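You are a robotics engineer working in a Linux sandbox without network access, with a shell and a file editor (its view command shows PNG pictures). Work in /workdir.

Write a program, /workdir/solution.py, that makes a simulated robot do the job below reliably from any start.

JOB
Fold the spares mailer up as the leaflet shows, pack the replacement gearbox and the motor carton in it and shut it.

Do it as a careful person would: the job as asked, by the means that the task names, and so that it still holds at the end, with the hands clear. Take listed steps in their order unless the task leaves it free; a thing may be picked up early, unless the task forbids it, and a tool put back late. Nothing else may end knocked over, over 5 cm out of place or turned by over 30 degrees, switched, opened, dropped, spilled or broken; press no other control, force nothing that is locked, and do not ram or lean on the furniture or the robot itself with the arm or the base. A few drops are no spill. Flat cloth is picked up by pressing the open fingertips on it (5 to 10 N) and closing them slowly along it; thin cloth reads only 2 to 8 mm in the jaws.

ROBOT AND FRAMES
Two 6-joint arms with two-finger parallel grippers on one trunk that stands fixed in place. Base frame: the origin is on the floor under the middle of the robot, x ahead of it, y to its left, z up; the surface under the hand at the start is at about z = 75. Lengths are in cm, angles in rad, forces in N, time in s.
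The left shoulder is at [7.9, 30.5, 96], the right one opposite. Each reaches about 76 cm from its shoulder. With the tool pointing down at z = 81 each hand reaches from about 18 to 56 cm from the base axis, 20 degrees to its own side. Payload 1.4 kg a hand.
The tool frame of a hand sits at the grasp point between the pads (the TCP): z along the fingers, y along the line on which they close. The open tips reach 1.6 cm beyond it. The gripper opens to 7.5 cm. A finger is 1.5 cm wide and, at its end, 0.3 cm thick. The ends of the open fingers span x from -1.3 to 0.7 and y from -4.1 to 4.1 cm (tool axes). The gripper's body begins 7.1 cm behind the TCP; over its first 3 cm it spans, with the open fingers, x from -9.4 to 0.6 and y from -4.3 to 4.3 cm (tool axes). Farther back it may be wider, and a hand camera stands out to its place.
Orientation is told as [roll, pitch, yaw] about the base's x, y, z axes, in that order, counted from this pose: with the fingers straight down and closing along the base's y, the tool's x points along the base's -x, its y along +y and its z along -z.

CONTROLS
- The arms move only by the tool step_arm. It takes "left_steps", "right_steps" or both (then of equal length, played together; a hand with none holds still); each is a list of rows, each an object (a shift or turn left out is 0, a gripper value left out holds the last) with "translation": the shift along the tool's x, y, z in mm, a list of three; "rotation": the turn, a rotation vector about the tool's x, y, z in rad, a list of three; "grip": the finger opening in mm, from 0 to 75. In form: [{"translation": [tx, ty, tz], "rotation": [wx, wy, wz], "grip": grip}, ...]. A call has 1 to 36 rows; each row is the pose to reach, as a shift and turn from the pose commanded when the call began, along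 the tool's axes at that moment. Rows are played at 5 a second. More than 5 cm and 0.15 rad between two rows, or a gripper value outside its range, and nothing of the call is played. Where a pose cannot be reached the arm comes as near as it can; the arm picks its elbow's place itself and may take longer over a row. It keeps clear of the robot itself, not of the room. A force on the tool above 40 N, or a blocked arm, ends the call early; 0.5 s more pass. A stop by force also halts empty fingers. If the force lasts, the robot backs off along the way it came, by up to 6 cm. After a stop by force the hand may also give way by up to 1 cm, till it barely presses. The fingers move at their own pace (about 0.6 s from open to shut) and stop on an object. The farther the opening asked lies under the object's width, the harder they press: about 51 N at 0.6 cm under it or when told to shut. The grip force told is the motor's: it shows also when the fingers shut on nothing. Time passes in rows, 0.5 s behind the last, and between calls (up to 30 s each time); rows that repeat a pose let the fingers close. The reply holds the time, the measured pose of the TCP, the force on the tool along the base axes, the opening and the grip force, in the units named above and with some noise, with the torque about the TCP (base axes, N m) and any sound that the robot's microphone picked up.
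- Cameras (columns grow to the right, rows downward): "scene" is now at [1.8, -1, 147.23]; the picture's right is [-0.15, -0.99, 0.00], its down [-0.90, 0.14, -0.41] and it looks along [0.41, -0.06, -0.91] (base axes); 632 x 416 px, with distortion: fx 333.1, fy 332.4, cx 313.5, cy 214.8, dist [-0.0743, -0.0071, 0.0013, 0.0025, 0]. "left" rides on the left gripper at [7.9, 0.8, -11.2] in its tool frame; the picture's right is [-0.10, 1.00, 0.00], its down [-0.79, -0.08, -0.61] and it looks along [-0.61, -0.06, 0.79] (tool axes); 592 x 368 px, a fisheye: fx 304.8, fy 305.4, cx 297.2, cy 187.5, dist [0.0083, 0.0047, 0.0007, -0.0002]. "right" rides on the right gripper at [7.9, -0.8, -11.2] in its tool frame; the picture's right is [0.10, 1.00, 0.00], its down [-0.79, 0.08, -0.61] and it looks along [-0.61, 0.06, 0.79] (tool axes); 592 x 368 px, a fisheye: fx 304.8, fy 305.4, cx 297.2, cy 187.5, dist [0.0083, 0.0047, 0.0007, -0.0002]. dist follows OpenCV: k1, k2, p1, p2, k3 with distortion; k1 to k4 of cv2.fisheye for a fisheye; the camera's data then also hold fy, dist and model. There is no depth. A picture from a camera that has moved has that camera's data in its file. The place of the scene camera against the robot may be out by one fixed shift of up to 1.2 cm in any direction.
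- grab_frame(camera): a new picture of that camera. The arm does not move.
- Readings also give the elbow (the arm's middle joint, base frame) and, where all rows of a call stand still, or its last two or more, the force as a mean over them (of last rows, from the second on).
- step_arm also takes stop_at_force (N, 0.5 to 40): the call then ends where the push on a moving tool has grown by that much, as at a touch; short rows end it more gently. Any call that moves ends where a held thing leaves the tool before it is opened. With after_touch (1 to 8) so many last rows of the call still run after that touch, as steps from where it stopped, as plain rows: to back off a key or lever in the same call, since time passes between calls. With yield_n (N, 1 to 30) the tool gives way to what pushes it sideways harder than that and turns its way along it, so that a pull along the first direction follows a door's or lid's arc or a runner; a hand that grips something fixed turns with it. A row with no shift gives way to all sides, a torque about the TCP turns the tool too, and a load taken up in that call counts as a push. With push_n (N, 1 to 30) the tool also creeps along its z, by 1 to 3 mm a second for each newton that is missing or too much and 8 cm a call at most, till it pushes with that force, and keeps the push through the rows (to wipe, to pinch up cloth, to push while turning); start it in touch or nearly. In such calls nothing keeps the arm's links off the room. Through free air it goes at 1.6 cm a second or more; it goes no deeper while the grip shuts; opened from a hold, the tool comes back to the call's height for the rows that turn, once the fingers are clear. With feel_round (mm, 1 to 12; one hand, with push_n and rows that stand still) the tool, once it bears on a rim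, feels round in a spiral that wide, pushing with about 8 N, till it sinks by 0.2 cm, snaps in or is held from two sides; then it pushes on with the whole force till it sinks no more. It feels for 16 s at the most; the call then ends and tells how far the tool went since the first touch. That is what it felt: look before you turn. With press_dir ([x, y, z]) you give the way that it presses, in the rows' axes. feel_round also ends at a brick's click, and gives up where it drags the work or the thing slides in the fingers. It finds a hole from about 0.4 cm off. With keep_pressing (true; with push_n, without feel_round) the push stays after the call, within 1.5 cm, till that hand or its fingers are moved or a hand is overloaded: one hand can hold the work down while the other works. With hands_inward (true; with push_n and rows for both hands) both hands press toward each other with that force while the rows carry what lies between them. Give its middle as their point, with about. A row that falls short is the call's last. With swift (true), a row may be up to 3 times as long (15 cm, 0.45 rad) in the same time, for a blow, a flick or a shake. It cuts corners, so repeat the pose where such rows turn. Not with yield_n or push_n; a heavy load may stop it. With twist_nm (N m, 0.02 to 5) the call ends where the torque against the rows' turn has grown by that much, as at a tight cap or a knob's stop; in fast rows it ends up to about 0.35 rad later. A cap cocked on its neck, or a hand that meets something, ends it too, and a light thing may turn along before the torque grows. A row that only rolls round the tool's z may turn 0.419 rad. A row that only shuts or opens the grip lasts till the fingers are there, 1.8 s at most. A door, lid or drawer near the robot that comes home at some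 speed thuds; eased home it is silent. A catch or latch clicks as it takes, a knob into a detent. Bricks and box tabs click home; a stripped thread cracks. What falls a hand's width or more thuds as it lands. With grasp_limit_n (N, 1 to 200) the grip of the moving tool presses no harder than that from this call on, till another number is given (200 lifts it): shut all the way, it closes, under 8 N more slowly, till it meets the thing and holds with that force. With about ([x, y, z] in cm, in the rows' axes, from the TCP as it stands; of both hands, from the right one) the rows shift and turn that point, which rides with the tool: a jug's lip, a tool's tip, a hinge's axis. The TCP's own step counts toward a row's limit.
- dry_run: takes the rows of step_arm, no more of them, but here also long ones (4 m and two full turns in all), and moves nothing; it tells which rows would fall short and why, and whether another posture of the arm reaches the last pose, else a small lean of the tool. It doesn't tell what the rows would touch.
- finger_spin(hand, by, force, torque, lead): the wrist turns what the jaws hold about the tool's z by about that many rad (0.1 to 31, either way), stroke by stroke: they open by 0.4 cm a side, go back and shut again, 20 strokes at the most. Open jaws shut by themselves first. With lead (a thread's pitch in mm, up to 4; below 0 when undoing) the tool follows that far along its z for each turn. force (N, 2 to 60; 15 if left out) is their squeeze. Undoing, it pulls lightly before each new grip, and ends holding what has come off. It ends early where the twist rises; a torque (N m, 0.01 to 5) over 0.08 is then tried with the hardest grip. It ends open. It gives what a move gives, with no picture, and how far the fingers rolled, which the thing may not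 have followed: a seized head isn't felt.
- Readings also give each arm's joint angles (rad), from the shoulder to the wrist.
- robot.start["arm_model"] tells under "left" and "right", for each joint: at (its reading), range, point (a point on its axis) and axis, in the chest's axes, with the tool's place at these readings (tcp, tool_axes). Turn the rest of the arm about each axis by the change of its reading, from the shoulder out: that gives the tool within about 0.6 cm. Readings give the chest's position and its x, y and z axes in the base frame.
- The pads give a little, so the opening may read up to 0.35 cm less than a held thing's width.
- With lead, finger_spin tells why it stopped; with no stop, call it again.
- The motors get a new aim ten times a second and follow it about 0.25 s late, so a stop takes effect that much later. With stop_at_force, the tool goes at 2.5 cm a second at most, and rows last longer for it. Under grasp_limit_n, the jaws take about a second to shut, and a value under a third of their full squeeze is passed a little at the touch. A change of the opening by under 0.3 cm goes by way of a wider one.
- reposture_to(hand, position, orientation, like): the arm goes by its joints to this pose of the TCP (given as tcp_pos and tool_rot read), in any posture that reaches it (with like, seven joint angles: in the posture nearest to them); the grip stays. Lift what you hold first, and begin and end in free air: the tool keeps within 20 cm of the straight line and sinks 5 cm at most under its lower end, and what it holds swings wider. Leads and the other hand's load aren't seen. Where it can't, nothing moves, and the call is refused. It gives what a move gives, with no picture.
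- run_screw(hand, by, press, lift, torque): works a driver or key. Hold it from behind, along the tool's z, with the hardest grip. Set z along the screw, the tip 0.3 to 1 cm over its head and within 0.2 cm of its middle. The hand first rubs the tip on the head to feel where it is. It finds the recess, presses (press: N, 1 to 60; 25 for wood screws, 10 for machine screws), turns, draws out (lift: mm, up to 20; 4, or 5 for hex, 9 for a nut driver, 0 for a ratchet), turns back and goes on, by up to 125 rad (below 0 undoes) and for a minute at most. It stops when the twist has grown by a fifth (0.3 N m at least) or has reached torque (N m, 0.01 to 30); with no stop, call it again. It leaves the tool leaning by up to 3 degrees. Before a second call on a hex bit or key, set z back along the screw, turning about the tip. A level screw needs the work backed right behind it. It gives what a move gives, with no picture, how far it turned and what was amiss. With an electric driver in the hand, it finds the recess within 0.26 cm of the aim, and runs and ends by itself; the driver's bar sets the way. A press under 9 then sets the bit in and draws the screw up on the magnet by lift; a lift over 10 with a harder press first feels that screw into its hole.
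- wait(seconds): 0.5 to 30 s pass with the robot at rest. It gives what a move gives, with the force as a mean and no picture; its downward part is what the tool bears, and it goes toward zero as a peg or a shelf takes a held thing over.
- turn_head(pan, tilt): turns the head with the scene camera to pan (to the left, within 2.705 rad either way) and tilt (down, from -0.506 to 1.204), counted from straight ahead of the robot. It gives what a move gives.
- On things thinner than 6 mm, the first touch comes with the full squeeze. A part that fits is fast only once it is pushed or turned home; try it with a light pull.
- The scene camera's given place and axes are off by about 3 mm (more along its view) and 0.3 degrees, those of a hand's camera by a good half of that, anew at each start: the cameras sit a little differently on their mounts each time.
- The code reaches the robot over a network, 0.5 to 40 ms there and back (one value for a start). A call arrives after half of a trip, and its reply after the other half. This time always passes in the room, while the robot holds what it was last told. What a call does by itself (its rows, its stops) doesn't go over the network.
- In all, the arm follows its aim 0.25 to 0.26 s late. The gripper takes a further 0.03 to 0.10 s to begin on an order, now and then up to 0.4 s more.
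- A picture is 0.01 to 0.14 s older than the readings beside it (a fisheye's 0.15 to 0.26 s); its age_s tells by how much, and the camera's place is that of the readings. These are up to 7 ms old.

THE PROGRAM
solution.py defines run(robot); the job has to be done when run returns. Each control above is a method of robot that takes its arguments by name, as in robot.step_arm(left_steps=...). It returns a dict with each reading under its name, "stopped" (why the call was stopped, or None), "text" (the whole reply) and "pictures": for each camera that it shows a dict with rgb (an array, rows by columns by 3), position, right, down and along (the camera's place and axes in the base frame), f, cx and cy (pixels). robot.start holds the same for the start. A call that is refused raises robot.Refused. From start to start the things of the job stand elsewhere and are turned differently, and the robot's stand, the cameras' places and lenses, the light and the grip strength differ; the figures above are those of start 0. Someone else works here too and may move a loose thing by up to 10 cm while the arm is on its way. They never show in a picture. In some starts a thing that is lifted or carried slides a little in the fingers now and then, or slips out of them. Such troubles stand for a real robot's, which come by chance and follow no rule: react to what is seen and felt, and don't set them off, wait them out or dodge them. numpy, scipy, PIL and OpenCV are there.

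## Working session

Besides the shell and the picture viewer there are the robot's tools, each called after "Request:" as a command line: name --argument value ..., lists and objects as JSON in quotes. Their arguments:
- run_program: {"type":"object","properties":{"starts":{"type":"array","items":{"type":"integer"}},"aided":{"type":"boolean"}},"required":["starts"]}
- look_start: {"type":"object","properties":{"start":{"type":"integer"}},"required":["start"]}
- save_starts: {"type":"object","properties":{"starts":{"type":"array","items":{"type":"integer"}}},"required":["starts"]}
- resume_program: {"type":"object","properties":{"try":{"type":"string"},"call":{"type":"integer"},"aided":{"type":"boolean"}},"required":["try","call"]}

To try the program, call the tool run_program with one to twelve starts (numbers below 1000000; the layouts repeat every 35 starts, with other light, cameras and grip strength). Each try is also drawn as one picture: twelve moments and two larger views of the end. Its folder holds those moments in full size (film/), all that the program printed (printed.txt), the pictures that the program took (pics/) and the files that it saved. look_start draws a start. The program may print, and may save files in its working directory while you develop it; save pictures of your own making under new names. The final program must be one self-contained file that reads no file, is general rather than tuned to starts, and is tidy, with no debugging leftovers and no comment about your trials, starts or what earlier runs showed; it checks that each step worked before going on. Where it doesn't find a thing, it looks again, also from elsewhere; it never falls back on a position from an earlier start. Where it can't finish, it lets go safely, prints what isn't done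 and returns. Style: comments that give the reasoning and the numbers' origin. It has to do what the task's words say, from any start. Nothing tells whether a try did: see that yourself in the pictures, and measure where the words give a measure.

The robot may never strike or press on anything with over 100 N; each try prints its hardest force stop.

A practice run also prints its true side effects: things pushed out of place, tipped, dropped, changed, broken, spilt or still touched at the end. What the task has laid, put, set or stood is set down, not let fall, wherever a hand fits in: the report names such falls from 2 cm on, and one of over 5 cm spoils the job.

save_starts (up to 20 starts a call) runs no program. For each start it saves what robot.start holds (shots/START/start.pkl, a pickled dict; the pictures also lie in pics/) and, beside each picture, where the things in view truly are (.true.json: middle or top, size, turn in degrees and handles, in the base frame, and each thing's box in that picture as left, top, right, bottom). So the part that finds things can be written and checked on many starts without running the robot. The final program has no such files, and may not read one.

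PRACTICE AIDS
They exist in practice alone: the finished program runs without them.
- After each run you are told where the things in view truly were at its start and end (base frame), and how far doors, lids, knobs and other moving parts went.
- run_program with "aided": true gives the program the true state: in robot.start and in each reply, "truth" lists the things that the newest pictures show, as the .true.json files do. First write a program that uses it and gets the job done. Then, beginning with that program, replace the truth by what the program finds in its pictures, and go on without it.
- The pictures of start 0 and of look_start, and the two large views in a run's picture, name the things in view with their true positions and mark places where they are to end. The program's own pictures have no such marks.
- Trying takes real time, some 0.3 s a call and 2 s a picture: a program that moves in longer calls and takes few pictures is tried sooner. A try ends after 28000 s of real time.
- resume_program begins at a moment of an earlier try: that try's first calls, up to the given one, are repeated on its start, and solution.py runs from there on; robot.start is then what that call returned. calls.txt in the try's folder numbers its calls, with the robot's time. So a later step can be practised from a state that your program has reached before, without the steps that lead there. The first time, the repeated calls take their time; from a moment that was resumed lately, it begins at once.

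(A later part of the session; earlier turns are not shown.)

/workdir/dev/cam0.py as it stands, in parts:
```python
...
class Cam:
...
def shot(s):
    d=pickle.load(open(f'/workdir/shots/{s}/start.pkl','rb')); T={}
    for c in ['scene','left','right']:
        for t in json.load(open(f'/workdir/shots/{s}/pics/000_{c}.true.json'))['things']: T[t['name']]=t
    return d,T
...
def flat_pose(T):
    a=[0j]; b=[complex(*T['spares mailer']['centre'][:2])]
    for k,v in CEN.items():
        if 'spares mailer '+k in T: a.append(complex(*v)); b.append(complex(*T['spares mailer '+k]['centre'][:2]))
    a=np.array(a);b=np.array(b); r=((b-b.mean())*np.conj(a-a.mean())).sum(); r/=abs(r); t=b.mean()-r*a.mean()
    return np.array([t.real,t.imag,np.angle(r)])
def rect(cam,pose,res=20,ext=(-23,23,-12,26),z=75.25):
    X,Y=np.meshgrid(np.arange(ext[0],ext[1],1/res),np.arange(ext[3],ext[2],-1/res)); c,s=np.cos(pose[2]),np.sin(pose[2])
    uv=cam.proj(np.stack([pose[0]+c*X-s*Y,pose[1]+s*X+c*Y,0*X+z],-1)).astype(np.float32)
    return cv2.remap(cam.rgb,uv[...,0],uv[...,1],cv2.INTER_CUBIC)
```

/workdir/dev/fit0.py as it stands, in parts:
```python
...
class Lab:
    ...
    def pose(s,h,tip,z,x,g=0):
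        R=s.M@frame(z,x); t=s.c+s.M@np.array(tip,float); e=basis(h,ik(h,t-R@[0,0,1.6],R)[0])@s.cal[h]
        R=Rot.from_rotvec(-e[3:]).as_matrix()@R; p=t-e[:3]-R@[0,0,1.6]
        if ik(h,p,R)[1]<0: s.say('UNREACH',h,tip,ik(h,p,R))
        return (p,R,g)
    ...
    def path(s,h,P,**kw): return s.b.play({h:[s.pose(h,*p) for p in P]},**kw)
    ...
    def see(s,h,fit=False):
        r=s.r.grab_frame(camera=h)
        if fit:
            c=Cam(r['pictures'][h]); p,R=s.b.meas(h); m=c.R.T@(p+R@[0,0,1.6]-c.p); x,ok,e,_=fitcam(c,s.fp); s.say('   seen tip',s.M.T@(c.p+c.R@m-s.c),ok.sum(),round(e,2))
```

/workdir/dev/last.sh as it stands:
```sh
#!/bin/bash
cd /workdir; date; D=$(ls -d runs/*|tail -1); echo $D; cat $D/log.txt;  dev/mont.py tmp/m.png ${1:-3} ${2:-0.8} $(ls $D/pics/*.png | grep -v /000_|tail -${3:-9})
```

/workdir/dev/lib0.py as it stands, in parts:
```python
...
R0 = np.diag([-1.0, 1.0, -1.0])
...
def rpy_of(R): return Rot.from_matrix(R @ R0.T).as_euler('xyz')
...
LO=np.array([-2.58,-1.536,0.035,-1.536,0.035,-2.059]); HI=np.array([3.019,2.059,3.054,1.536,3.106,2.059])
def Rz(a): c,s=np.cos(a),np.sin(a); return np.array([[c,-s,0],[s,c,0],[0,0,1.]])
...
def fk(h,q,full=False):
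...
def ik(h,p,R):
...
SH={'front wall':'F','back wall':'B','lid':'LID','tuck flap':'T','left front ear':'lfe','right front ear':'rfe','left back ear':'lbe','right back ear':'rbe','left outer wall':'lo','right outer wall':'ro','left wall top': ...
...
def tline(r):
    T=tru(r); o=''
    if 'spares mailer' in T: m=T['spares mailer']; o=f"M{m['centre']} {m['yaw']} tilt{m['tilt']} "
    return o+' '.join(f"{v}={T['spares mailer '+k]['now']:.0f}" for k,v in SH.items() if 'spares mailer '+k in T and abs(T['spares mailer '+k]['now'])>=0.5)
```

View /workdir/tmp/avg.png

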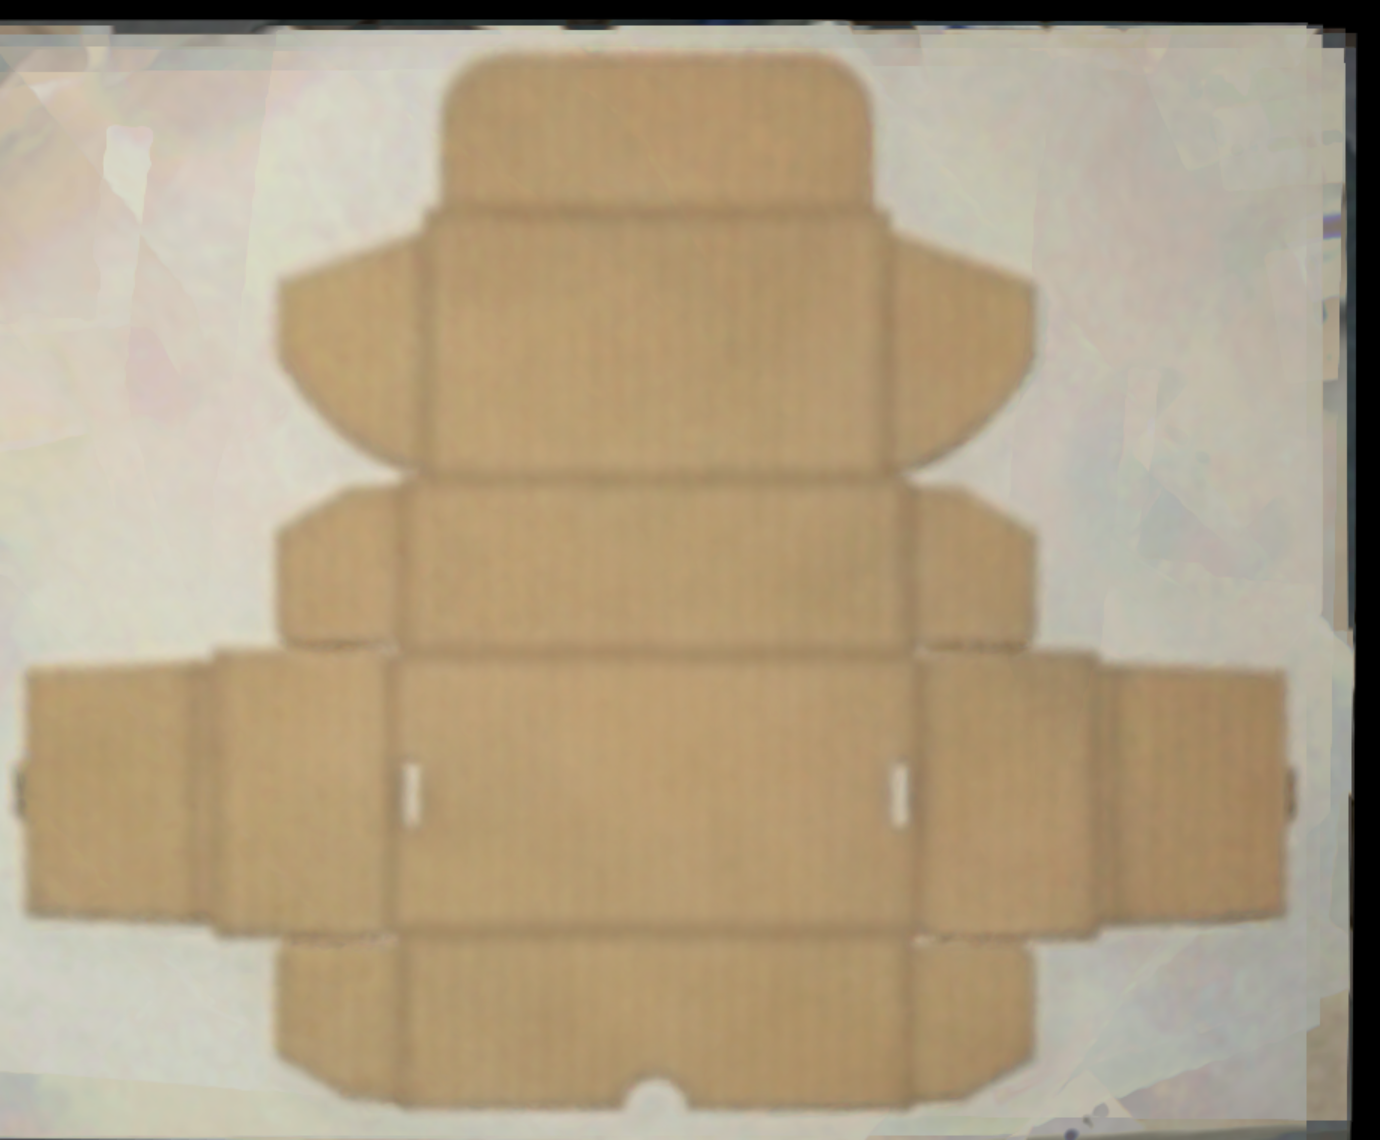

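```bash
cd /workdir && for i in 010 011 012; do echo == $i; cat runs/${i}_start24/log.txt | cut -c1-170; done; cat dev/e6.py dev/e7.py
```

```text
== 010
L t=6.5 tip=[-0.08  8.73  0.15] F=[-4. -2.  9.] w=0.0| M[37.9, -2.3, 75.2] -107.0 tilt0  
butt t=8.1 tip=[  3.39 -10.    -0.05] F=[ 3. -3.  4.] w=0.0| M[37.9, -2.3, 75.2] -107.0 tilt0  
20 t=9.4 tip=[ 3.72 -9.67  0.55] F=[ 2. -3. -2.] w=0.0| M[38.1, -2.6, 75.3] -106.0 tilt2 B=2 
40 t=10.8 tip=[ 4.17 -9.25  1.49] F=[ 1. -3. -2.] w=0.0| M[38.2, -2.9, 75.6] -105.0 tilt5 F=2 B=5 
60 t=12.1 tip=[ 4.67 -8.75  2.21] F=[ 3. -4. -2.] w=0.0| M[38.4, -3.2, 75.7] -103.0 tilt7 F=3 B=7 
off t=13.5 tip=[ 2.84 -9.34  5.43] F=[-1.  1. -2.] w=0.0| M[38.4, -3.2, 75.2] -103.0 tilt0 F=1 
to 75 t=16.5 tip=[ 3.05 -6.48  3.71] F=[ 1. -2. -1.] w=0.0| M[38.4, -3.2, 75.2] -103.0 tilt0 F=1 
   back t=18.3 tip=[  2.75 -10.1    0.2 ] F=[1. 0. 3.] w=0.0| M[38.4, -3.2, 75.2] -103.0 tilt0 F=1 
to 90 t=20.2 tip=[ 2.99 -4.99  4.28] F=[ 2. -2.  0.] w=0.0| M[38.4, -3.2, 75.2] -103.0 tilt0 F=1 
   back t=21.9 tip=[ 2.88 -9.51  1.56] F=[-2.  1. -0.] w=0.0| M[38.4, -3.2, 75.2] -103.0 tilt0 F=1 
wait t=30.5 tip=[ 2.92 -9.52  1.51] F=[-1.  1.  1.] w=0.0| M[38.4, -3.2, 75.2] -103.0 tilt0 F=1 
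to 105 t=32.4 tip=[ 3.08 -3.95  4.29] F=[ 1. -1. -0.] w=0.0| M[38.4, -3.2, 75.2] -103.0 tilt0 F=1 
   back t=34.2 tip=[ 2.99 -8.59  2.55] F=[-0.  1.  2.] w=0.0| M[38.4, -3.2, 75.2] -103.0 tilt0 F=1 
to 120 t=36.1 tip=[ 2.91 -2.66  3.83] F=[ 1. -2.  1.] w=0.0| M[38.4, -3.2, 75.2] -103.0 tilt0 F=1 
   back t=37.9 tip=[ 3.14 -7.4   3.18] F=[-2.  2. -1.] w=0.0| M[38.4, -3.2, 75.2] -103.0 tilt0 F=1 
to 135 t=39.9 tip=[ 3.06 -1.89  3.14] F=[ 2. -3.  2.] w=0.0| M[38.4, -3.2, 75.2] -103.0 tilt0 F=1 
   back t=41.6 tip=[ 3.22 -6.05  3.73] F=[-2.  2. -0.] w=0.0| M[38.4, -3.2, 75.2] -103.0 tilt0 F=1 
wait t=50.2 tip=[ 3.23 -6.07  3.73] F=[-1.  1. -0.] w=0.0| M[38.4, -3.2, 75.2] -103.0 tilt0 F=1 
to 150 t=52.1 tip=[ 3.18 -1.2   2.36] F=[ 4. -2.  2.] w=0.0| M[38.4, -3.2, 75.2] -103.0 tilt0 F=1 
   back t=53.8 tip=[ 3.14 -4.66  3.91] F=[-1.  0. -0.] w=0.0| M[38.4, -3.2, 75.2] -103.0 tilt0 F=1 
to 170 t=56.0 tip=[ 3.15 -0.51  1.04] F=[ 0. -1.  1.] w=0.0| M[38.4, -3.2, 75.2] -103.0 tilt0 F=1 
   back t=57.7 tip=[ 2.99 -3.09  3.72] F=[-1.  1. -2.] w=0.0| M[38.4, -3.2, 75.2] -103.0 tilt0 F=1 
== 011
butt t=7.0 tip=[21.66 -2.13 -0.36] F=[10. -2.  6.] w=0.0| M[37.7, -1.9, 75.1] -107.0 tilt0  
up t=10.2 tip=[11.84 -1.94  9.88] F=[ 7. -4.  1.] w=0.0| M[37.7, -2.0, 75.1] -107.0 tilt0 ro=46 rt=48 ri=13 
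off t=12.1 tip=[23.06 -2.09  7.86] F=[-3.  3. -0.] w=0.0| M[37.7, -2.0, 75.1] -107.0 tilt0 ro=18 rt=21 ri=1 
in t=15.8 tip=[13.78  0.09  0.82] F=[ 3. -0.  5.] w=0.0| M[37.7, -2.0, 75.1] -107.0 tilt0 ro=24 rt=28 ri=3 
to 60 t=17.3 tip=[12.04  0.01  3.28] F=[3. 0. 2.] w=0.0| M[37.7, -2.0, 75.2] -107.0 tilt0 lfe=0 lbe=0 lo=1 ro=50 rt=22 ri=1 
   back t=19.1 tip=[13.81 -0.08  0.3 ] F=[ 6. -1.  7.] w=0.0| M[37.7, -2.0, 75.1] -107.0 tilt0 lfe=0 lbe=0 lo=1 ro=18 rt=35 ri=6 
to 90 t=21.4 tip=[ 9.59 -0.24  3.99] F=[ 2. -1. -1.] w=0.0| M[37.7, -2.0, 75.2] -107.0 tilt0 lfe=0 lbe=0 lo=1 ro=86 rt=22 ri=1 
   back t=23.2 tip=[12.73  0.04  2.56] F=[-0. -0.  2.] w=0.0| M[37.7, -2.0, 75.1] -107.0 tilt0 lfe=0 lbe=0 lo=1 ro=43 rt=21 ri=1 
wait t=31.7 tip=[12.74  0.03  2.55] F=[ 0.  0. -0.] w=0.0| M[37.7, -2.0, 75.1] -107.0 tilt0 lfe=0 lbe=0 lo=1 ro=43 rt=21 ri=1 
to 110 t=33.9 tip=[ 8.1  -0.24  4.13] F=[2. 0. 2.] w=0.0| M[37.7, -2.0, 75.2] -107.0 tilt0 lfe=0 lbe=0 lo=1 ro=106 rt=21 ri=1 
wait t=39.4 tip=[ 8.09 -0.2   4.14] F=[ 2. -0.  0.] w=0.0| M[37.7, -2.1, 75.1] -107.0 tilt0 lfe=0 lbe=0 lo=1 ro=107 rt=21 ri=1 
   back t=41.1 tip=[11.81  0.11  3.88] F=[-0.  0.  1.] w=0.0| M[37.7, -2.1, 75.1] -107.0 tilt0 lfe=0 lbe=0 lo=1 ro=61 rt=21 ri=1 
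to 130 t=43.2 tip=[ 6.45 -0.25  3.39] F=[ 3. -1.  2.] w=0.0| M[37.7, -2.1, 75.1] -107.0 tilt0 lfe=0 lbe=0 lo=1 ro=130 rt=21 ri=1 
   back t=45.2 tip=[10.35 -0.03  4.28] F=[ 2. -1.  3.] w=0.0| M[37.7, -2.1, 75.1] -107.0 tilt0 lfe=0 lbe=0 lo=1 ro=79 rt=21 ri=1 
wait t=53.7 tip=[10.37  0.02  4.3 ] F=[ 1.  0. -0.] w=0.0| M[37.7, -2.1, 75.1] -107.0 tilt0 lfe=0 lbe=0 lo=1 ro=79 rt=21 ri=1 
to 150 t=55.9 tip=[ 5.63 -0.17  2.83] F=[12. -2. 10.] w=0.0| M[37.7, -2.1, 75.1] -107.0 tilt0 lfe=0 lbe=0 lo=1 ro=142 rt=21 ri=1 
   back t=57.6 tip=[8.66 0.09 4.54] F=[-3.  2. -3.] w=0.0| M[37.7, -2.1, 75.1] -107.0 tilt0 lfe=0 lbe=0 lo=1 ro=101 rt=21 ri=1 
to 170 t=59.8 tip=[ 4.89 -0.03  2.65] F=[17. -2. 17.] w=0.0| M[38.0, -1.5, 75.1] -107.0 tilt0 lfe=1 lbe=0 lo=1 ro=142 rt=21 ri=1 
   back t=61.5 tip=[ 6.94 -0.06  4.34] F=[-0.  2. -1.] w=0.0| M[38.0, -1.5, 75.1] -107.0 tilt0 lfe=1 lbe=0 lo=1 ro=114 rt=21 ri=1 
== 012
115->30 t=63.3 tip=[13.19  0.13  2.18] F=[-2. -3.  3.] w=0.0| M[38.0, -1.5, 75.1] -107.0 tilt0 lfe=1 lbe=0 lo=1 ro=79 rt=21 ri=1 
wait t=68.8 tip=[13.2   0.13  2.17] F=[-1.  0.  1.] w=0.0| M[38.0, -1.6, 75.1] -107.0 tilt0 lfe=1 lbe=0 lo=1 ro=79 rt=21 ri=1 
30->150 t=71.2 tip=[ 5.12 -0.09  2.99] F=[ 5. -1.  6.] w=0.0| M[38.0, -1.6, 75.1] -107.0 tilt0 lfe=1 lbe=0 lo=1 ro=140 rt=21 ri=1 
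150->30 t=73.5 tip=[13.25  0.02  2.13] F=[-2.  1. -4.] w=0.0| M[38.0, -1.6, 75.1] -107.0 tilt0 lfe=1 lbe=0 lo=1 ro=79 rt=21 ri=1 
30->150 t=75.8 tip=[ 5.13 -0.09  3.07] F=[ 3. -3.  6.] w=0.0| M[38.0, -1.6, 75.1] -107.0 tilt0 lfe=1 lbe=0 lo=1 ro=139 rt=21 ri=1 
wait t=91.4 tip=[ 5.14 -0.07  3.07] F=[ 2. -1.  3.] w=0.0| M[38.0, -1.6, 75.1] -107.0 tilt0 lfe=1 lbe=0 lo=1 ro=139 rt=21 ri=1 
150->30 t=93.7 tip=[13.22  0.18  2.26] F=[-1.  1.  1.] w=0.0| M[38.0, -1.6, 75.1] -107.0 tilt0 lfe=1 lbe=0 lo=1 ro=82 rt=21 ri=1 
30->70 t=94.8 tip=[11.07 -0.06  4.21] F=[ 1. -1. -2.] w=0.0| M[38.0, -1.7, 75.1] -107.0 tilt0 lfe=1 lbe=0 lo=1 ro=82 rt=21 ri=1 
[9, 0, 8] t=96.4 tip=[ 9.36 -0.03  7.61] F=[ 1. -1. -1.] w=0.0| M[38.0, -1.7, 75.1] -107.0 tilt0 lfe=1 lbe=0 lo=1 ro=82 rt=21 ri=1 
[6, 0, 9] t=97.5 tip=[6.41 0.15 9.02] F=[ 3. -3. -0.] w=0.0| M[38.0, -1.7, 75.1] -107.0 tilt0 lfe=1 lbe=0 lo=1 ro=96 rt=21 ri=1 
[3, 0, 8.5] t=98.6 tip=[ 3.52 -0.    8.43] F=[ 2. -1.  1.] w=0.0| M[38.0, -1.7, 75.1] -107.0 tilt0 lfe=1 lbe=0 lo=1 ro=112 rt=21 ri=1 
[1, 0, 7] t=99.8 tip=[1.48 0.02 6.82] F=[ 3. -2.  1.] w=0.0| M[38.0, -1.7, 75.1] -107.0 tilt0 lfe=1 lbe=0 lo=1 ro=126 rt=23 ri=1 
[0, 0, 5] t=100.7 tip=[0.31 0.11 5.12] F=[ 2. -3.  2.] w=0.0| M[38.0, -1.7, 75.1] -107.0 tilt0 lfe=1 lbe=0 lo=1 ro=137 rt=25 ri=2 
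[0, 0, 3] t=101.6 tip=[-0.05  0.26  3.53] F=[1. 1. 5.] w=0.0| M[38.0, -1.7, 75.1] -107.0 tilt0 lfe=1 lbe=0 lo=1 ro=140 rt=39 ri=7 
[0.5, 0, 1.5] t=102.6 tip=[-0.2   0.62  2.46] F=[-0.  0.  3.] w=0.0| M[38.0, -1.7, 75.1] -107.0 tilt0 lfe=1 lbe=0 lo=1 ro=141 rt=48 ri=10 
off t=105.1 tip=[ 0.24  0.03 15.52] F=[-2.  2. -1.] w=0.0| M[38.0, -1.7, 75.1] -107.0 tilt0 lfe=1 lbe=0 lo=1 ro=82 rt=23 ri=2 
def run(robot):
    l=Lab(robot,CAL)
    zl=[0.8,0,-1]; zr=[0,0,-1]; X=[0,-1,0]
    l.go(L=([-7,-2,3],zl,X),R=([23,-2,3],zr,X))
    l.go(L=([-7,-2,-3.5],zl,X),R=([22.2,-2,-0.6],zr,X),step=1)
    l.go(R=([19,-2,-.5],zr,X),step=0.7); l.log('butt')
    def P(a,r,off=0,z=zr,y=-2): a=np.radians(a); return ([8.83+r*np.cos(a)+off*np.sin(a),y,r*np.sin(a)-off*np.cos(a)],z,X)
    l.path('right',[P(a,10.2) for a in (3,6,10,15,20,26,32,40,48,56,64,72,80)]); l.log('up'); l.see('right')
    l.go(R=([23,-2,8],zr,X),step=2); l.log('off')
    zt=[-1.3,0,-1]
    l.go(R=([22,0,1],zt,X),step=2); l.go(R=P(12,5,0.3,zt,0),step=2); l.log('in'); cur=15
    for a in (60,90,110,130,150,170):
        l.path('right',[P(x,4.8,0.3,zt,0) for x in list(np.arange(cur,a,12))+[a]]); l.log(f'to {a}')
        if a==110: l.b.last=robot.wait(seconds=5); l.log('wait')
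        cur=a-55; l.path('right',[P(x,4.8,0.3,zt,0) for x in list(np.arange(a,cur,-12))+[cur]]); l.log(f'   back')
        if a in (90,130): l.see('right'); l.b.last=robot.wait(seconds=8); l.log('wait')
    l.see('left'); l.see('scene')
def run(robot):
    l=Lab(robot,CAL,np.array([38,-1.5,np.radians(-107)]))
    X=[0,-1,0]; zt=[-1.3,0,-1]
    def P(a,r,off=0,z=zt,y=0): a=np.radians(a); return ([8.83+r*np.cos(a)+off*np.sin(a),y,r*np.sin(a)-off*np.cos(a)],z,X)
    def sweep(a,b,r=4.8): l.path('right',[P(x,r,0.3) for x in np.linspace(a,b,int(abs(a-b)/15)+2)[1:]]); l.log(f'{a}->{b}')
    sweep(115,30); l.b.last=robot.wait(seconds=5); l.log('wait')
    sweep(30,150); sweep(150,30); sweep(30,150); l.b.last=robot.wait(seconds=15); l.log('wait'); sweep(150,30)
    # now the upper creases: push the inner wall over
    sweep(30,70)
    for p in ([9,0,8],[6,0,9],[3,0,8.5],[1,0,7],[0,0,5],[0,0,3],[0.5,0,1.5]):
        l.go(R=(p,[-0.6,0,-1],X),step=1.2); l.log(p)
    l.see('right'); l.see('left')
    l.go(R=([0,0,16],[-0.6,0,-1],X),step=1.5); l.log('off')
    l.see('left')
```

```bash
cd /workdir && cat > tmp/a.py <<'E'
exec(open('/workdir/dev/fit0.py').read())
import collections
N=collections.Counter()
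for s in range(35):
    d,T=shot(s); N.update(k for k in T if not k.startswith('spares mailer '))
    fp=flat_pose(T)
    o=f"{s:2d} M {fp[0]:5.1f} {fp[1]:5.1f} {np.degrees(fp[2]):5.0f} "
    for k in T:
        if not k.startswith('spares mailer') and 'centre' in T[k] and 'yaw' in T[k]: o+=f"|{k[-7:]} {T[k]['centre'][0]:.0f},{T[k]['centre'][1]:.0f},{T[k]['yaw']:.0f}"
    print(o)
print(N)
E
python3 tmp/a.py
```

```text
 0 M  33.2 -15.6   154 |gearbox 44,23,-78| carton 34,-44,-156
 1 M  46.6   8.8   -93 |gearbox 57,33,154| carton 53,-35,53|ing box 3,73,3|ipboard 56,81,-84
 2 M  46.0  -7.8   -12 |gearbox 44,30,-153| carton 51,-25,167
 3 M  45.5  -6.8   -86 |gearbox 62,14,-137| carton 57,-24,-128|ing box 3,63,3
 4 M  46.8  17.5   -99 |gearbox 51,46,-50| carton 57,-24,174
 5 M  47.5   0.9   -53 |gearbox 46,31,145| carton 50,-35,-99
 6 M  47.6  -5.0   -65 |gearbox 60,20,-18| carton 42,-32,-96
 7 M  42.1  -0.5   -25 |gearbox 33,50,170| carton 32,-18,41
 8 M  44.3  -7.6    18 |gearbox 36,24,-156| carton 26,-35,-43
 9 M  42.8  -5.8    -8 |gearbox 40,34,-135| carton 39,-36,145
10 M  47.6   2.3   -95 |gearbox 57,42,-157| carton 62,-23,107|ing box 3,73,3
11 M  47.4  -5.8  -139 |gearbox 49,39,166| carton 61,-41,12|ing box 3,63,3|ipboard 56,71,-84
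12 M  37.8  -5.9   -80 |gearbox 28,34,-94| carton 25,-21,-100
13 M  35.3  -8.1   166 |gearbox 32,19,24| carton 21,-38,146
14 M  47.4  10.4    55 |gearbox 55,32,27| carton 53,-19,-107|ing box -2,68,3|ipboard 50,76,-84
15 M  48.0  -2.7   146 |gearbox 40,36,109| carton 39,-40,-100
16 M  46.4   1.2  -162 |gearbox 48,25,-179| carton 32,-16,-170
17 M  39.4 -12.2  -147 |gearbox 32,19,-82| carton 34,-44,36
18 M  39.0  -1.1    84 |gearbox 46,39,106| carton 34,-31,41
19 M  46.6 -19.8    24 |gearbox 41,16,-11| carton 49,-37,-33
20 M  45.4  -6.0  -132 |gearbox 48,34,163| carton 47,-35,-173
21 M  42.3  -1.6   152 |gearbox 42,39,67| carton 45,-31,62
22 M  50.5  13.9   140 |gearbox 42,47,-78| carton 45,-26,116
23 M  25.4 -14.8  -113 |gearbox 22,16,65| carton 30,-38,-33
24 M  37.6  -1.3  -107 |gearbox 56,16,77| carton 53,-25,6|ipboard 46,71,-84|ing box -7,63,3
25 M  39.4   2.1  -109 |gearbox 52,26,125| carton 59,-18,-113|ipboard 46,76,-84|ing box -7,68,3
26 M  39.5 -11.5    55 |gearbox 33,22,137| carton 35,-42,3
27 M  30.5 -19.9  -174 |gearbox 33,9,102| carton 42,-48,-166
28 M  30.6  -6.0   -64 |gearbox 49,18,-33| carton 45,-34,125
29 M  39.5 -19.2  -121 |gearbox 37,4,-29| carton 50,-46,72
30 M  39.6   2.1   -20 |gearbox 36,39,-97| carton 32,-12,-51
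31 M  45.7  17.6  -134 |gearbox 46,36,-157| carton 41,-10,146
32 M  45.7  11.2  -124 |gearbox 36,30,-160| carton 40,-17,-36
33 M  40.7   4.6   -82 |gearbox 46,29,-69| carton 30,-10,-40
34 M  36.2 -10.7  -145 |gearbox 46,23,-29| carton 31,-40,43
Counter({'spares mailer': 35, 'replacement gearbox': 35, 'motor carton': 35, 'packing box': 7, 'clipboard': 5, 'packing box lid': 5})
```

```bash
cd /workdir && cat > tmp/b.py <<'E'
exec(open('/workdir/dev/fit0.py').read())
ims=[]
for s in range(35):
    d,T=shot(s); c=Cam(d['pictures']['scene'])
    im=rect(c,[0,0,-np.pi/2],res=2.2,ext=(-60,60,0,90),z=75)[...,::-1].copy()
    for x in (20,40,60,80): cv2.line(im,(0,int((90-x)*2.2)),(300,int((90-x)*2.2)),(0,0,255) if x==40 else (0,160,0),1)
    cv2.line(im,(132,0),(132,300),(0,160,0),1)
    cv2.putText(im,str(s),(3,15),0,0.6,(0,255,255),2); ims.append(im)
ims.append(0*im)
cv2.imwrite('tmp/m.png',np.vstack([np.hstack(ims[i:i+6]) for i in range(0,36,6)]))
E
python3 tmp/b.py
```

```text
(no output)
```

View /workdir/tmp/m.png

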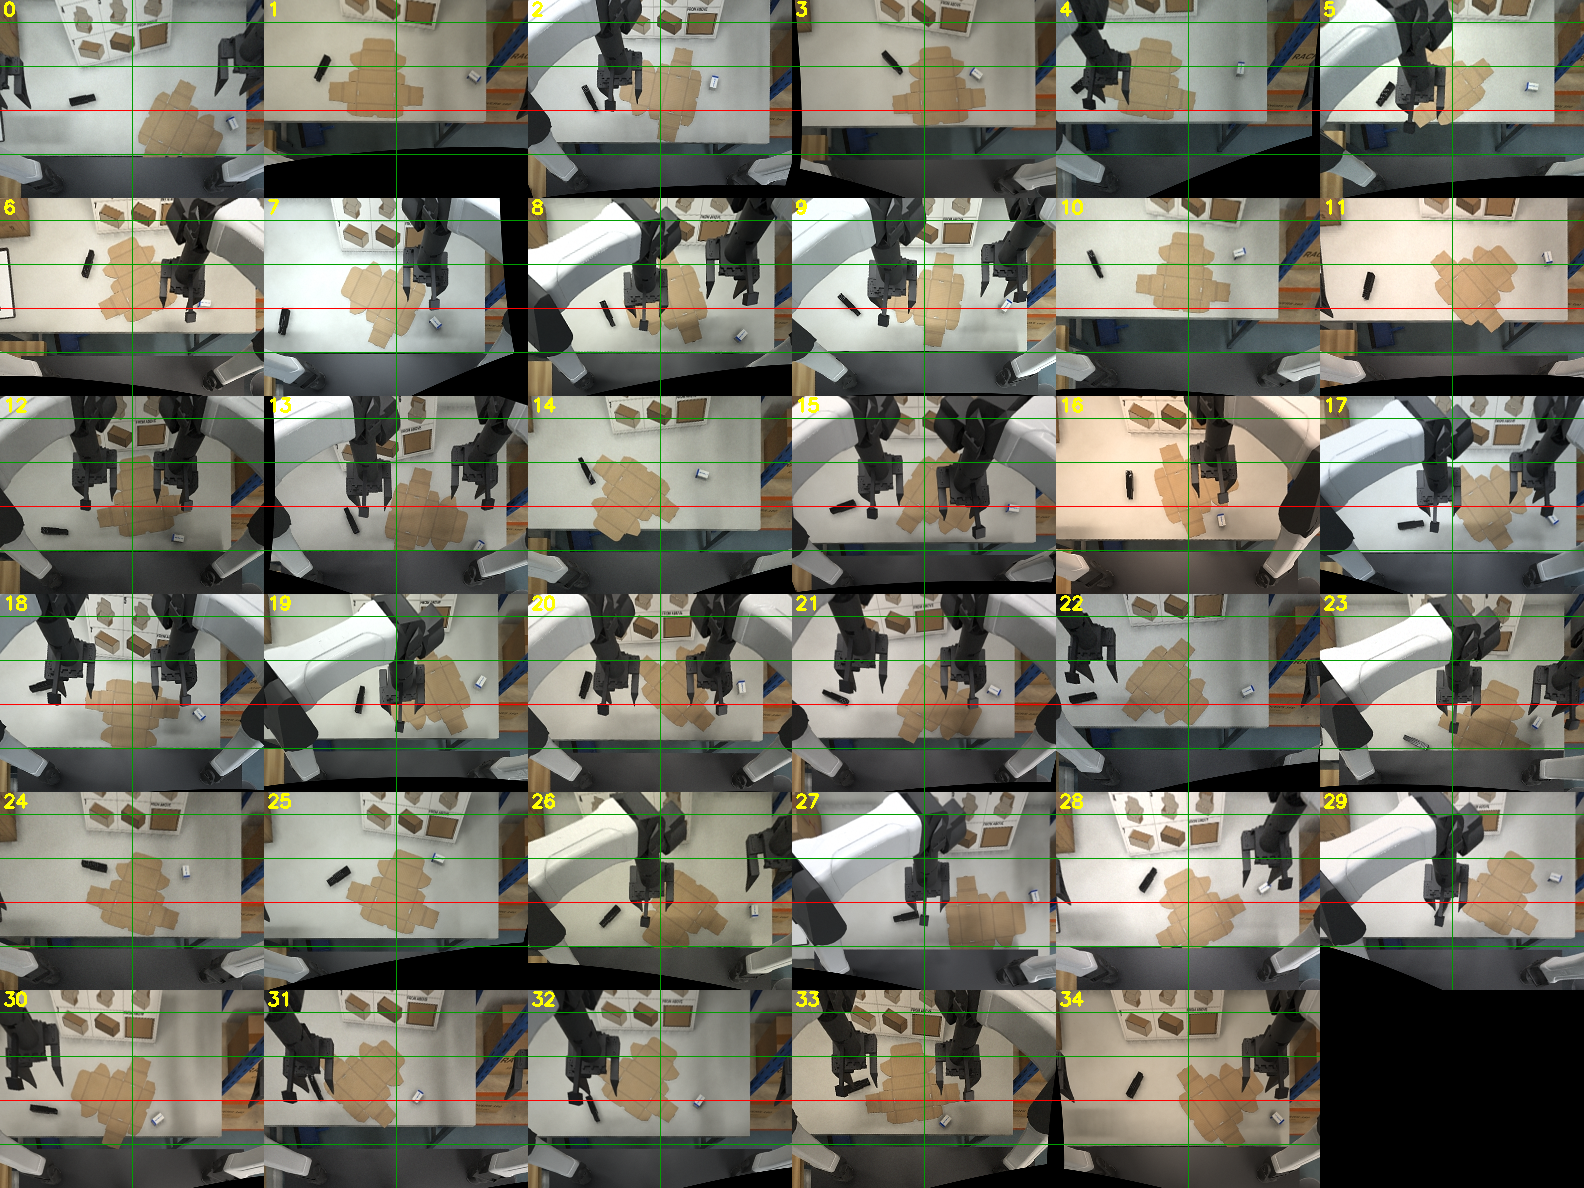

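```bash
cd /workdir && cat > dev/rep.py <<'E'
"""Local MuJoCo replica with the robot's API (dev only)."""
import numpy as np, mujoco, cv2, copy
from scipy.spatial import ConvexHull
from scipy.spatial.transform import Rotation as Rot
import sys; sys.path.insert(0,'/workdir/dev')
from lib0 import fk, ik, rpy_of, LO, HI, Rz, R0
TH=0.25
def mir(P,sx,sy=1): return [(sx*x,sy*y) for x,y in P]
def rect(x0,x1,y0,y1): return [(x0,y0),(x1,y0),(x1,y1),(x0,y1)]
EAR=[(8.49,4.95),(12.2,5.05),(12.65,5.4),(12.65,8.7),(10.3,10.2),(8.49,10.3)]
WING=[(7.7,10.85),(8.7,10.9),(10.2,11.7),(11.5,12.9),(12.65,14.6),(12.65,17.1),(7.7,18.9)]
TUCK=[(7.25,19.5),(7.25,22.65),(7.08,23.5),(6.6,24.2),(5.9,24.68),(5.05,24.85)]
# name,parent,pivot,axis,crease length,polys
PAN=[('front wall','base',(0,-4.65),(-1,0),17,[rect(-8.49,8.49,-9.4,-4.65),rect(1.1,8.49,-10.5,-9.4),rect(-8.49,-1.1,-10.5,-9.4)]),
 ('back wall','base',(0,4.65),(1,0),17,[rect(-8.49,8.49,4.65,10.53)]),
 ('lid','back wall',(0,10.53),(1,0),15.4,[rect(-7.7,7.7,10.53,19.5)]),
 ('tuck flap','lid',(0,19.5),(1,0),14.5,[TUCK+mir(TUCK,-1)])]
for s,n in ((1,'right'),(-1,'left')):
    a=(0,-s)
    PAN+=[(n+' front ear','front wall',(8.49*s,-7),a,5.35,[mir(EAR,s,-1)]),(n+' back ear','back wall',(8.49*s,7),a,5.35,[mir(EAR,s)]),
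      (n+' lid wing','lid',(7.7*s,15),a,8,[mir(WING,s)]),(n+' outer wall','base',(8.83*s,0),a,9.3,[mir(rect(8.83,14.72,-4.75,4.75),s)]),
      (n+' wall top',n+' outer wall',(14.72*s,0),a,8.8,[mir(rect(14.72,15.41,-4.4,4.4),s)]),
      (n+' inner wall',n+' wall top',(15.41*s,0),a,8.8,[mir([(15.41,-4.35),(21.05,-4.1),(21.05,4.1),(15.41,4.35)],s)])]
def box(x0,x1,y0,y1,z0,z1): return [(x,y,z) for x in (x0,x1) for y in (y0,y1) for z in (z0,z1)]
def cyl(a,b,r):
    a=np.array(a,float);b=np.array(b,float);d=(b-a)/np.linalg.norm(b-a);u=np.cross(d,[.3,.5,.81]);u/=np.linalg.norm(u);v=np.cross(d,u)
    return [c+r*(u*np.cos(t)+v*np.sin(t)) for c in (a,b) for t in np.arange(10)*np.pi/5]
class Refused(Exception): pass
class Rep:
    Refused=Refused
    def __init__(s,pose=(38,0,-90),mu=(1.0,0.5,0.4),My=0.75,edge=20,items=((45,30,0),(45,-30,0)),seed=0,err=0,lim={}):
        s.geo=[]; meshes=[]; s.rng=np.random.default_rng(seed)
        def G(V,kind,col,mass=None):
            n=f'g{len(s.geo)}'; V=np.array(V,float); s.geo.append([n,V,col])
            meshes.append(f'<mesh name="{n}" vertex="{" ".join(f"{v:.5f}" for v in V.ravel()/100)}"/>')
            at={'card':f'contype="1" conaffinity="15" friction="{mu[2]}"','left':f'contype="2" conaffinity="13" priority="2" condim="4" friction="{mu[0]} 0.002"','right':f'contype="4" conaffinity="11" priority="2" condim="4" friction="{mu[0]} 0.002"'}[kind]
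            return f'<geom name="{n}" type="mesh" mesh="{n}" {at} '+(f'mass="{mass}"' if mass else 'density="180"')+'/>'
        f=lambda v:' '.join(f'{x/100:.5f}' for x in v)
        def slab(P,o,col): return G([(x-o[0],y-o[1],z) for x,y in P for z in (-TH/2,TH/2)],'card',col)
        def kids(par,o):
            t=''
            for n,p,c,a,L,polys in PAN:
                if p!=par: continue
                col=(90,150,230) if 'ear' in n else (130,200,160) if 'wing' in n or 'tuck' in n else (110,165,205)
                t+=f'<body name="{n}" pos="{f([c[0]-o[0],c[1]-o[1],0])}"><joint name="{n}" axis="{a[0]} {a[1]} 0" range="-1.5 {np.radians(lim.get(n,140))}" armature="1e-5" damping="{L*3e-4}" frictionloss="{0.07*My*L/100}" solimpfriction="0.99 0.999 0.001" solreffriction="0.004 1"/>'+''.join(slab(P,c,col) for P in polys)+kids(n,c)+'</body>'
            return t
        W=f'<body name="base" pos="{f([pose[0],pose[1],75+TH/2])}" euler="0 0 {np.radians(pose[2])}"><joint type="free" armature="1e-5"/>'+slab(rect(-8.83,8.83,-4.65,4.65),(0,0),(95,145,185))+kids('base',(0,0))+'</body>'
        for n,p,z,m,c in (('replacement gearbox',items[0],(11.4,2.6,2.1),.08,(30,30,30)),('motor carton',items[1],(5.2,2.8,2.0),.03,(250,220,200))):
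            W+=f'<body name="{n}" pos="{f([p[0],p[1],75+z[2]/2])}" euler="0 0 {np.radians(p[2])}"><freejoint/>'+G(box(*[k*v/2 for v in z for k in (-1,1)]),'card',c,m)+'</body>'
        act='';eq=''
        for h,sg in (('left',1),('right',-1)):
            D=(120,70,70) if sg>0 else (70,70,120); Wh=(220,220,220)
            J=lambda i,ax,ref=0:f'<joint name="{h}{i}" axis="{ax}" ref="{ref}" armature="{[.03,.03,.03,.01,.01,.01][i]}" damping="{[8,8,8,3,2.5,1.2][i]}" frictionloss="{[.35,.4,.35,.1,.1,.05][i]}" solimpfriction="0.99 0.999 0.001"/>'
            fg=''
            for k in (1,-1):
                sec=[(1.3,-.4,.75,0,.2),(-1.6,-3.1,.8,.05,.55),(-5.2,-7.5,.8,.3,2.1),(-7,-7.5,.8,.37,2.3)]
                S=[[(x,k*y,z) for x in (a,b) for y in (c,d)] for z,a,b,c,d in sec]
                fg+=f'<body gravcomp="1"><joint name="{h}f{k}" type="slide" axis="0 {k} 0" range="0 0.0375" armature="0.5" damping="60"/>'+''.join(G(S[i]+S[i+1],h,D,.02) for i in range(3))+'</body>'
            W+=(f'<body pos="{f([6,30*sg,96])}" gravcomp="1">{J(0,f"0 0 {-sg}")}'+G(cyl((0,0,-6),(0,0,2),4),h,Wh,1)+
              f'<body pos="0.02 0 0" gravcomp="1">{J(1,"0 1 0")}'+G(cyl((0,0,0),(0,0,26.4),3.5),h,Wh,1.4)+
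              f'<body pos="0 0 0.264" gravcomp="1">{J(2,"0 1 0",np.pi/2)}'+G(cyl((0,0,6),(24.5,0,6),3.2),h,Wh,1)+
              f'<body pos="0.245 0 0.06" gravcomp="1">{J(3,"0 1 0",np.pi/2)}'+G(cyl((0,-3.5,0),(0,3.5,0),3),h,D,.3)+G(cyl((2,0,-7.4),(8,0,-7.4),3),h,D,.2)+
              f'<body pos="0 0 -0.074" gravcomp="1">{J(4,f"{sg} 0 0",np.pi/2)}{J(5,f"0 0 {sg}")}'+G(cyl((0,0,3),(0,0,-7),3),h,D,.4)+
              f'<body name="{h}tool" pos="-0.044 0 -0.1663" quat="0 0 1 0" gravcomp="1">'+G(box(-9.4,.6,-4.6,4.6,-10.1,-7.1),h,D,.5)+G(cyl((0,.8*sg,-9.5),(7.9,.8*sg,-12.5),.8),h,D,.01)+G(box(6.8,9.8,.8*sg-1.4,.8*sg+1.4,-13.5,-10.5),h,(40,40,40),.03)+fg+'</body>'*6)
            act+=''.join(f'<position joint="{h}{i}" kp="{k}"/>' for i,k in enumerate([90,90,90,40,30,15]))+f'<position name="{h}g" joint="{h}f1" kp="34000" forcerange="-102 102"/>'
            eq+=f'<joint joint1="{h}f1" joint2="{h}f-1" solref="0.004 1" solimp="0.99 0.999 0.001"/>'
        s.m=mujoco.MjModel.from_xml_string(f'''<mujoco><compiler angle="radian"/><option timestep="0.001" integrator="implicitfast" cone="elliptic" impratio="10"><flag multiccd="enable"/></option>
<default><geom solref="0.004 1" solimp="0.98 0.998 0.0005"/><joint solreflimit="0.004 1" solimplimit="0.98 0.995 0.001"/></default><asset>{"".join(meshes)}</asset>
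<worldbody><geom name="table" type="box" size="0.4 1 0.05" pos="{edge/100+.4} 0 0.7" contype="8" conaffinity="7" priority="1" friction="{mu[1]}"/>{W}</worldbody><equality>{eq}</equality><actuator>{act}</actuator></mujoco>''')
        m=s.m; s.d=d=mujoco.MjData(m); s.edge=edge
        for g in s.geo:
            H=ConvexHull(g[1]); F={}
            for t,e in zip(H.simplices,H.equations): F.setdefault(tuple(np.round(e,3)),set()).update(t)
            g+=[m.geom(g[0]).bodyid[0],[(np.array(e[:3]),list(v)) for e,v in F.items()]]
        s.jid=np.array([m.joint(p[0]).id for p in PAN]); s.qa=m.jnt_qposadr[s.jid]; s.My=np.array([My*p[4]/100 for p in PAN]); s.mx=np.full(len(PAN),np.radians(14.))
        s.aq={h:m.joint(h+'0').qposadr[0] for h in ('left','right')}; s.ac={'left':0,'right':7}
        s.off={h:s.rng.normal(0,err,3) for h in s.aq}
        s.cmd={}; s.g={}; s.lock={'left':False,'right':False}; s.film=[]; s.every=0; s.views=[(-60,30),(0,89)]; s.hits={}; s.sound=''
        for h,sg in (('left',1),('right',-1)):
            s.cmd[h]=(np.array([30,32.*sg,96]),R0.copy()); q=ik(h,*s.cmd[h])[0]; d.qpos[s.aq[h]:s.aq[h]+8]=[*q,.0375,.0375]; d.ctrl[s.ac[h]:s.ac[h]+7]=[*q,.0375]; s.g[h]=75
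        s.run(0.2); s.start=s.reply()
    def preset(s,**mx):
        from lib0 import SH
        for i,p in enumerate(PAN):
            v=mx.get(SH[p[0]])
            if v is None: continue
            v=np.atleast_1d(v); s.mx[i]=np.radians(v[0]); s.d.qpos[s.qa[i]]=np.radians(v[1] if len(v)>1 else 0.61*(v[0]-14))
        mujoco.mj_forward(s.m,s.d); s.run(0.3); s.start=s.reply()
    def run(s,T,qt=None):
        m,d=s.m,s.d; n=max(1,int(round(T/0.02))); c0=d.ctrl.copy()
        for k in range(n):
            for h,a in s.ac.items():
                if qt and h in qt: d.ctrl[a:a+6]=c0[a:a+6]+(qt[h]-c0[a:a+6])*(k+1)/n
                d.ctrl[a+6]+=np.clip((s.g[h]/2000 if s.g[h]>0 else -.003)-d.ctrl[a+6],-.00125,.00125)
            s.mx=np.maximum(s.mx,d.qpos[s.qa]); r=0.61*(s.mx-np.radians(14)); m.qpos_spring[s.qa]=r; m.jnt_stiffness[s.jid]=s.My*(1+0.1*(s.mx-.24))/(s.mx-r)
            for h in s.lock:
                j=[m.joint(h+n) for n in (' outer wall',' wall top',' inner wall')]; a=np.cumsum([d.qpos[x.qposadr[0]] for x in j])
                if not s.lock[h] and np.array([5.89,.69,5.8])@np.cos(a)>-.95 and abs(a[0]-1.57)<.2 and a[2]>4: s.lock[h]=True; s.sound='sound: a click'
                if s.lock[h]:
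                    for x in j[1:]: m.jnt_range[x.id]=[1.55,1.6]
            mujoco.mj_step(m,d,20)
            if d.ncon:
                ct=m.geom_contype[d.contact.geom]; 
                if (ct.sum(1)==6).any(): s.hits.setdefault('hands',[]).append(round(d.time,1))
            if s.every and int(d.time/s.every+1e-6)>int((d.time-.02)/s.every+1e-6): s.snap()
    def reply(s,stopped=None):
        d=s.d; r=dict(t=round(d.time,1),stopped=stopped,text=s.sound,pictures={}); s.sound=''
        for h,a in s.aq.items():
            q=d.qpos[a:a+6].copy(); p,R,P,A=fk(h,q,True); J=np.vstack([np.cross(A,(p-P)/100).T,A.T]); w=-np.linalg.lstsq(J.T,d.actuator_force[s.ac[h]:s.ac[h]+6],rcond=1e-2)[0]
            r.update({h+'_tcp_pos':np.round(p-s.off[h],2).tolist(),h+'_tool_rot':rpy_of(R).tolist(),h+'_force':np.round(w[:3],1).tolist(),h+'_width':round(max(0,(d.qpos[a+6]+d.qpos[a+7])*100),2),h+'_joint angles':np.insert(q,2,0).tolist()})
        T=[]
        for n,b in (('spares mailer','base'),('replacement gearbox',)*2,('motor carton',)*2):
            B=d.body(b); R=B.xmat.reshape(3,3); T.append(dict(name=n,centre=np.round(B.xpos*100,2).tolist(),yaw=round(np.degrees(np.arctan2(R[1,0],R[0,0])),1),tilt=round(np.degrees(np.arccos(min(1,R[2,2]))))))
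        for p,a in zip(PAN,s.qa): T.append(dict(name='spares mailer '+p[0],now=round(np.degrees(d.qpos[a]),1)))
        r['truth']=T; return r
    def step_arm(s,left_steps=None,right_steps=None,swift=False,grasp_limit_n=None,**kw):
        rows={h:v for h,v in (('left',left_steps),('right',right_steps)) if v}; c0=dict(s.cmd); k=3 if swift else 1
        for h in rows:
            if grasp_limit_n: s.m.actuator(h+'g').forcerange=np.array([-2,2])*min(51,grasp_limit_n)
        for i in range(len(next(iter(rows.values())))):
            qt={}
            for h,v in rows.items():
                p,R=c0[h]; w=v[i]; n=(p+R@np.array(w.get('translation',[0,0,0]))/10,R@Rot.from_rotvec(w.get('rotation',[0,0,0])).as_matrix())
                if np.linalg.norm(n[0]-s.cmd[h][0])>5*k or Rot.from_matrix(n[1].T@s.cmd[h][1]).magnitude()>.15*k: raise Refused('row too long')
                s.cmd[h]=n; s.g[h]=w.get('grip',s.g[h]); q,mg=ik(h,n[0]+s.off[h],n[1]); qt[h]=np.clip(q,LO,HI)
                if mg<0: s.hits.setdefault('reach '+h,[]).append(round(s.d.time,1))
            s.run(0.2,qt)
        s.run(0.3); return s.reply()
    def wait(s,seconds): s.run(min(seconds,1)); return s.reply()
    def grab_frame(s,camera): return dict(pictures={},truth=s.reply()['truth'])
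    def turn_head(s,pan,tilt): return s.reply()
    def draw(s,az,el,W=380,H=300,sc=8,c=(0,2,7)):
        B=s.d.body('base'); R=B.xmat.reshape(3,3); M=Rz(np.arctan2(R[1,0],R[0,0])); c=B.xpos*100+M@c
        a,e=np.radians([az,el]); back=M@[np.sin(a)*np.cos(e),-np.cos(a)*np.cos(e),np.sin(e)]; rt=M@[np.cos(a),np.sin(a),0]; V=np.array([rt,-np.cross(back,rt),-back])
        im=np.full((H,W,3),245,np.uint8); Z=np.full((H,W),1e9,np.float32); light=np.array([-.3,-.5,-.8])
        for n,P,col,b,F in s.geo:
            R=V@s.d.xmat[b].reshape(3,3); Q=(P@R.T+V@(s.d.xpos[b]*100-c))*sc+[W/2,H/2,0]
            for nn,ix in F:
                nn=R@nn
                if nn[2]>-.02: continue
                q=Q[ix]; x0,y0=np.maximum(np.floor(q[:,:2].min(0)).astype(int),0); x1,y1=np.minimum(np.ceil(q[:,:2].max(0)).astype(int)+1,[W,H])
                if x1<=x0 or y1<=y0: continue
                hull=cv2.convexHull(np.round((q[:,:2]-[x0,y0])*16).astype(np.int32)); mk=np.zeros((y1-y0,x1-x0),np.uint8); cv2.fillConvexPoly(mk,hull,1,8,4); cv2.polylines(mk,[hull],True,2,1,8,4)
                z=np.clip(q[0,2]-((np.arange(x0,x1)[None]-q[0,0])*nn[0]+(np.arange(y0,y1)[:,None]-q[0,1])*nn[1])/nn[2],q[:,2].min(),q[:,2].max())
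                zz=Z[y0:y1,x0:x1]; k=(mk>0)&(z<zz); zz[k]=z[k]; cc=np.array(col)*(.6+.4*max(0,nn@light)); im[y0:y1,x0:x1][k]=cc; im[y0:y1,x0:x1][k&(mk==2)]=cc*.5
        return im
    def snap(s,txt=''):
        im=np.vstack([s.draw(*v) for v in s.views]); cv2.putText(im,f'{s.d.time:.1f} {txt}',(3,14),0,.5,(0,0,200),1); im[:,-1]=0; im[-1]=0; s.film.append(im)
    def save(s,path='/workdir/tmp/m.png',cols=4,n=8):
        F=s.film
        if not F: return
        if len(F)>n: F=[F[int(round(i))] for i in np.linspace(0,len(F)-1,n)]
        cols=min(cols,len(F)); F=F+[0*F[0]]*(-len(F)%cols); cv2.imwrite(path,np.vstack([np.hstack(F[i:i+cols]) for i in range(0,len(F),cols)]))
if __name__=='__main__':
    import time
    r=Rep(); r.snap(); r.preset(F=140,B=140,lfe=140,rfe=140,lbe=140,rbe=140,ro=60,rt=110,ri=70); t=time.time(); r.run(5); print(time.time()-t); r.snap(); r.save()
    from lib0 import tline; print(tline(r.reply()))
E
python3 dev/rep.py
```

```text
0.2848179340362549
M[38.0, -0.0, 75.13] -90.0 tilt0 F=77 B=76 lfe=77 rfe=77 lbe=77 rbe=77 ro=28 rt=59 ri=34
```

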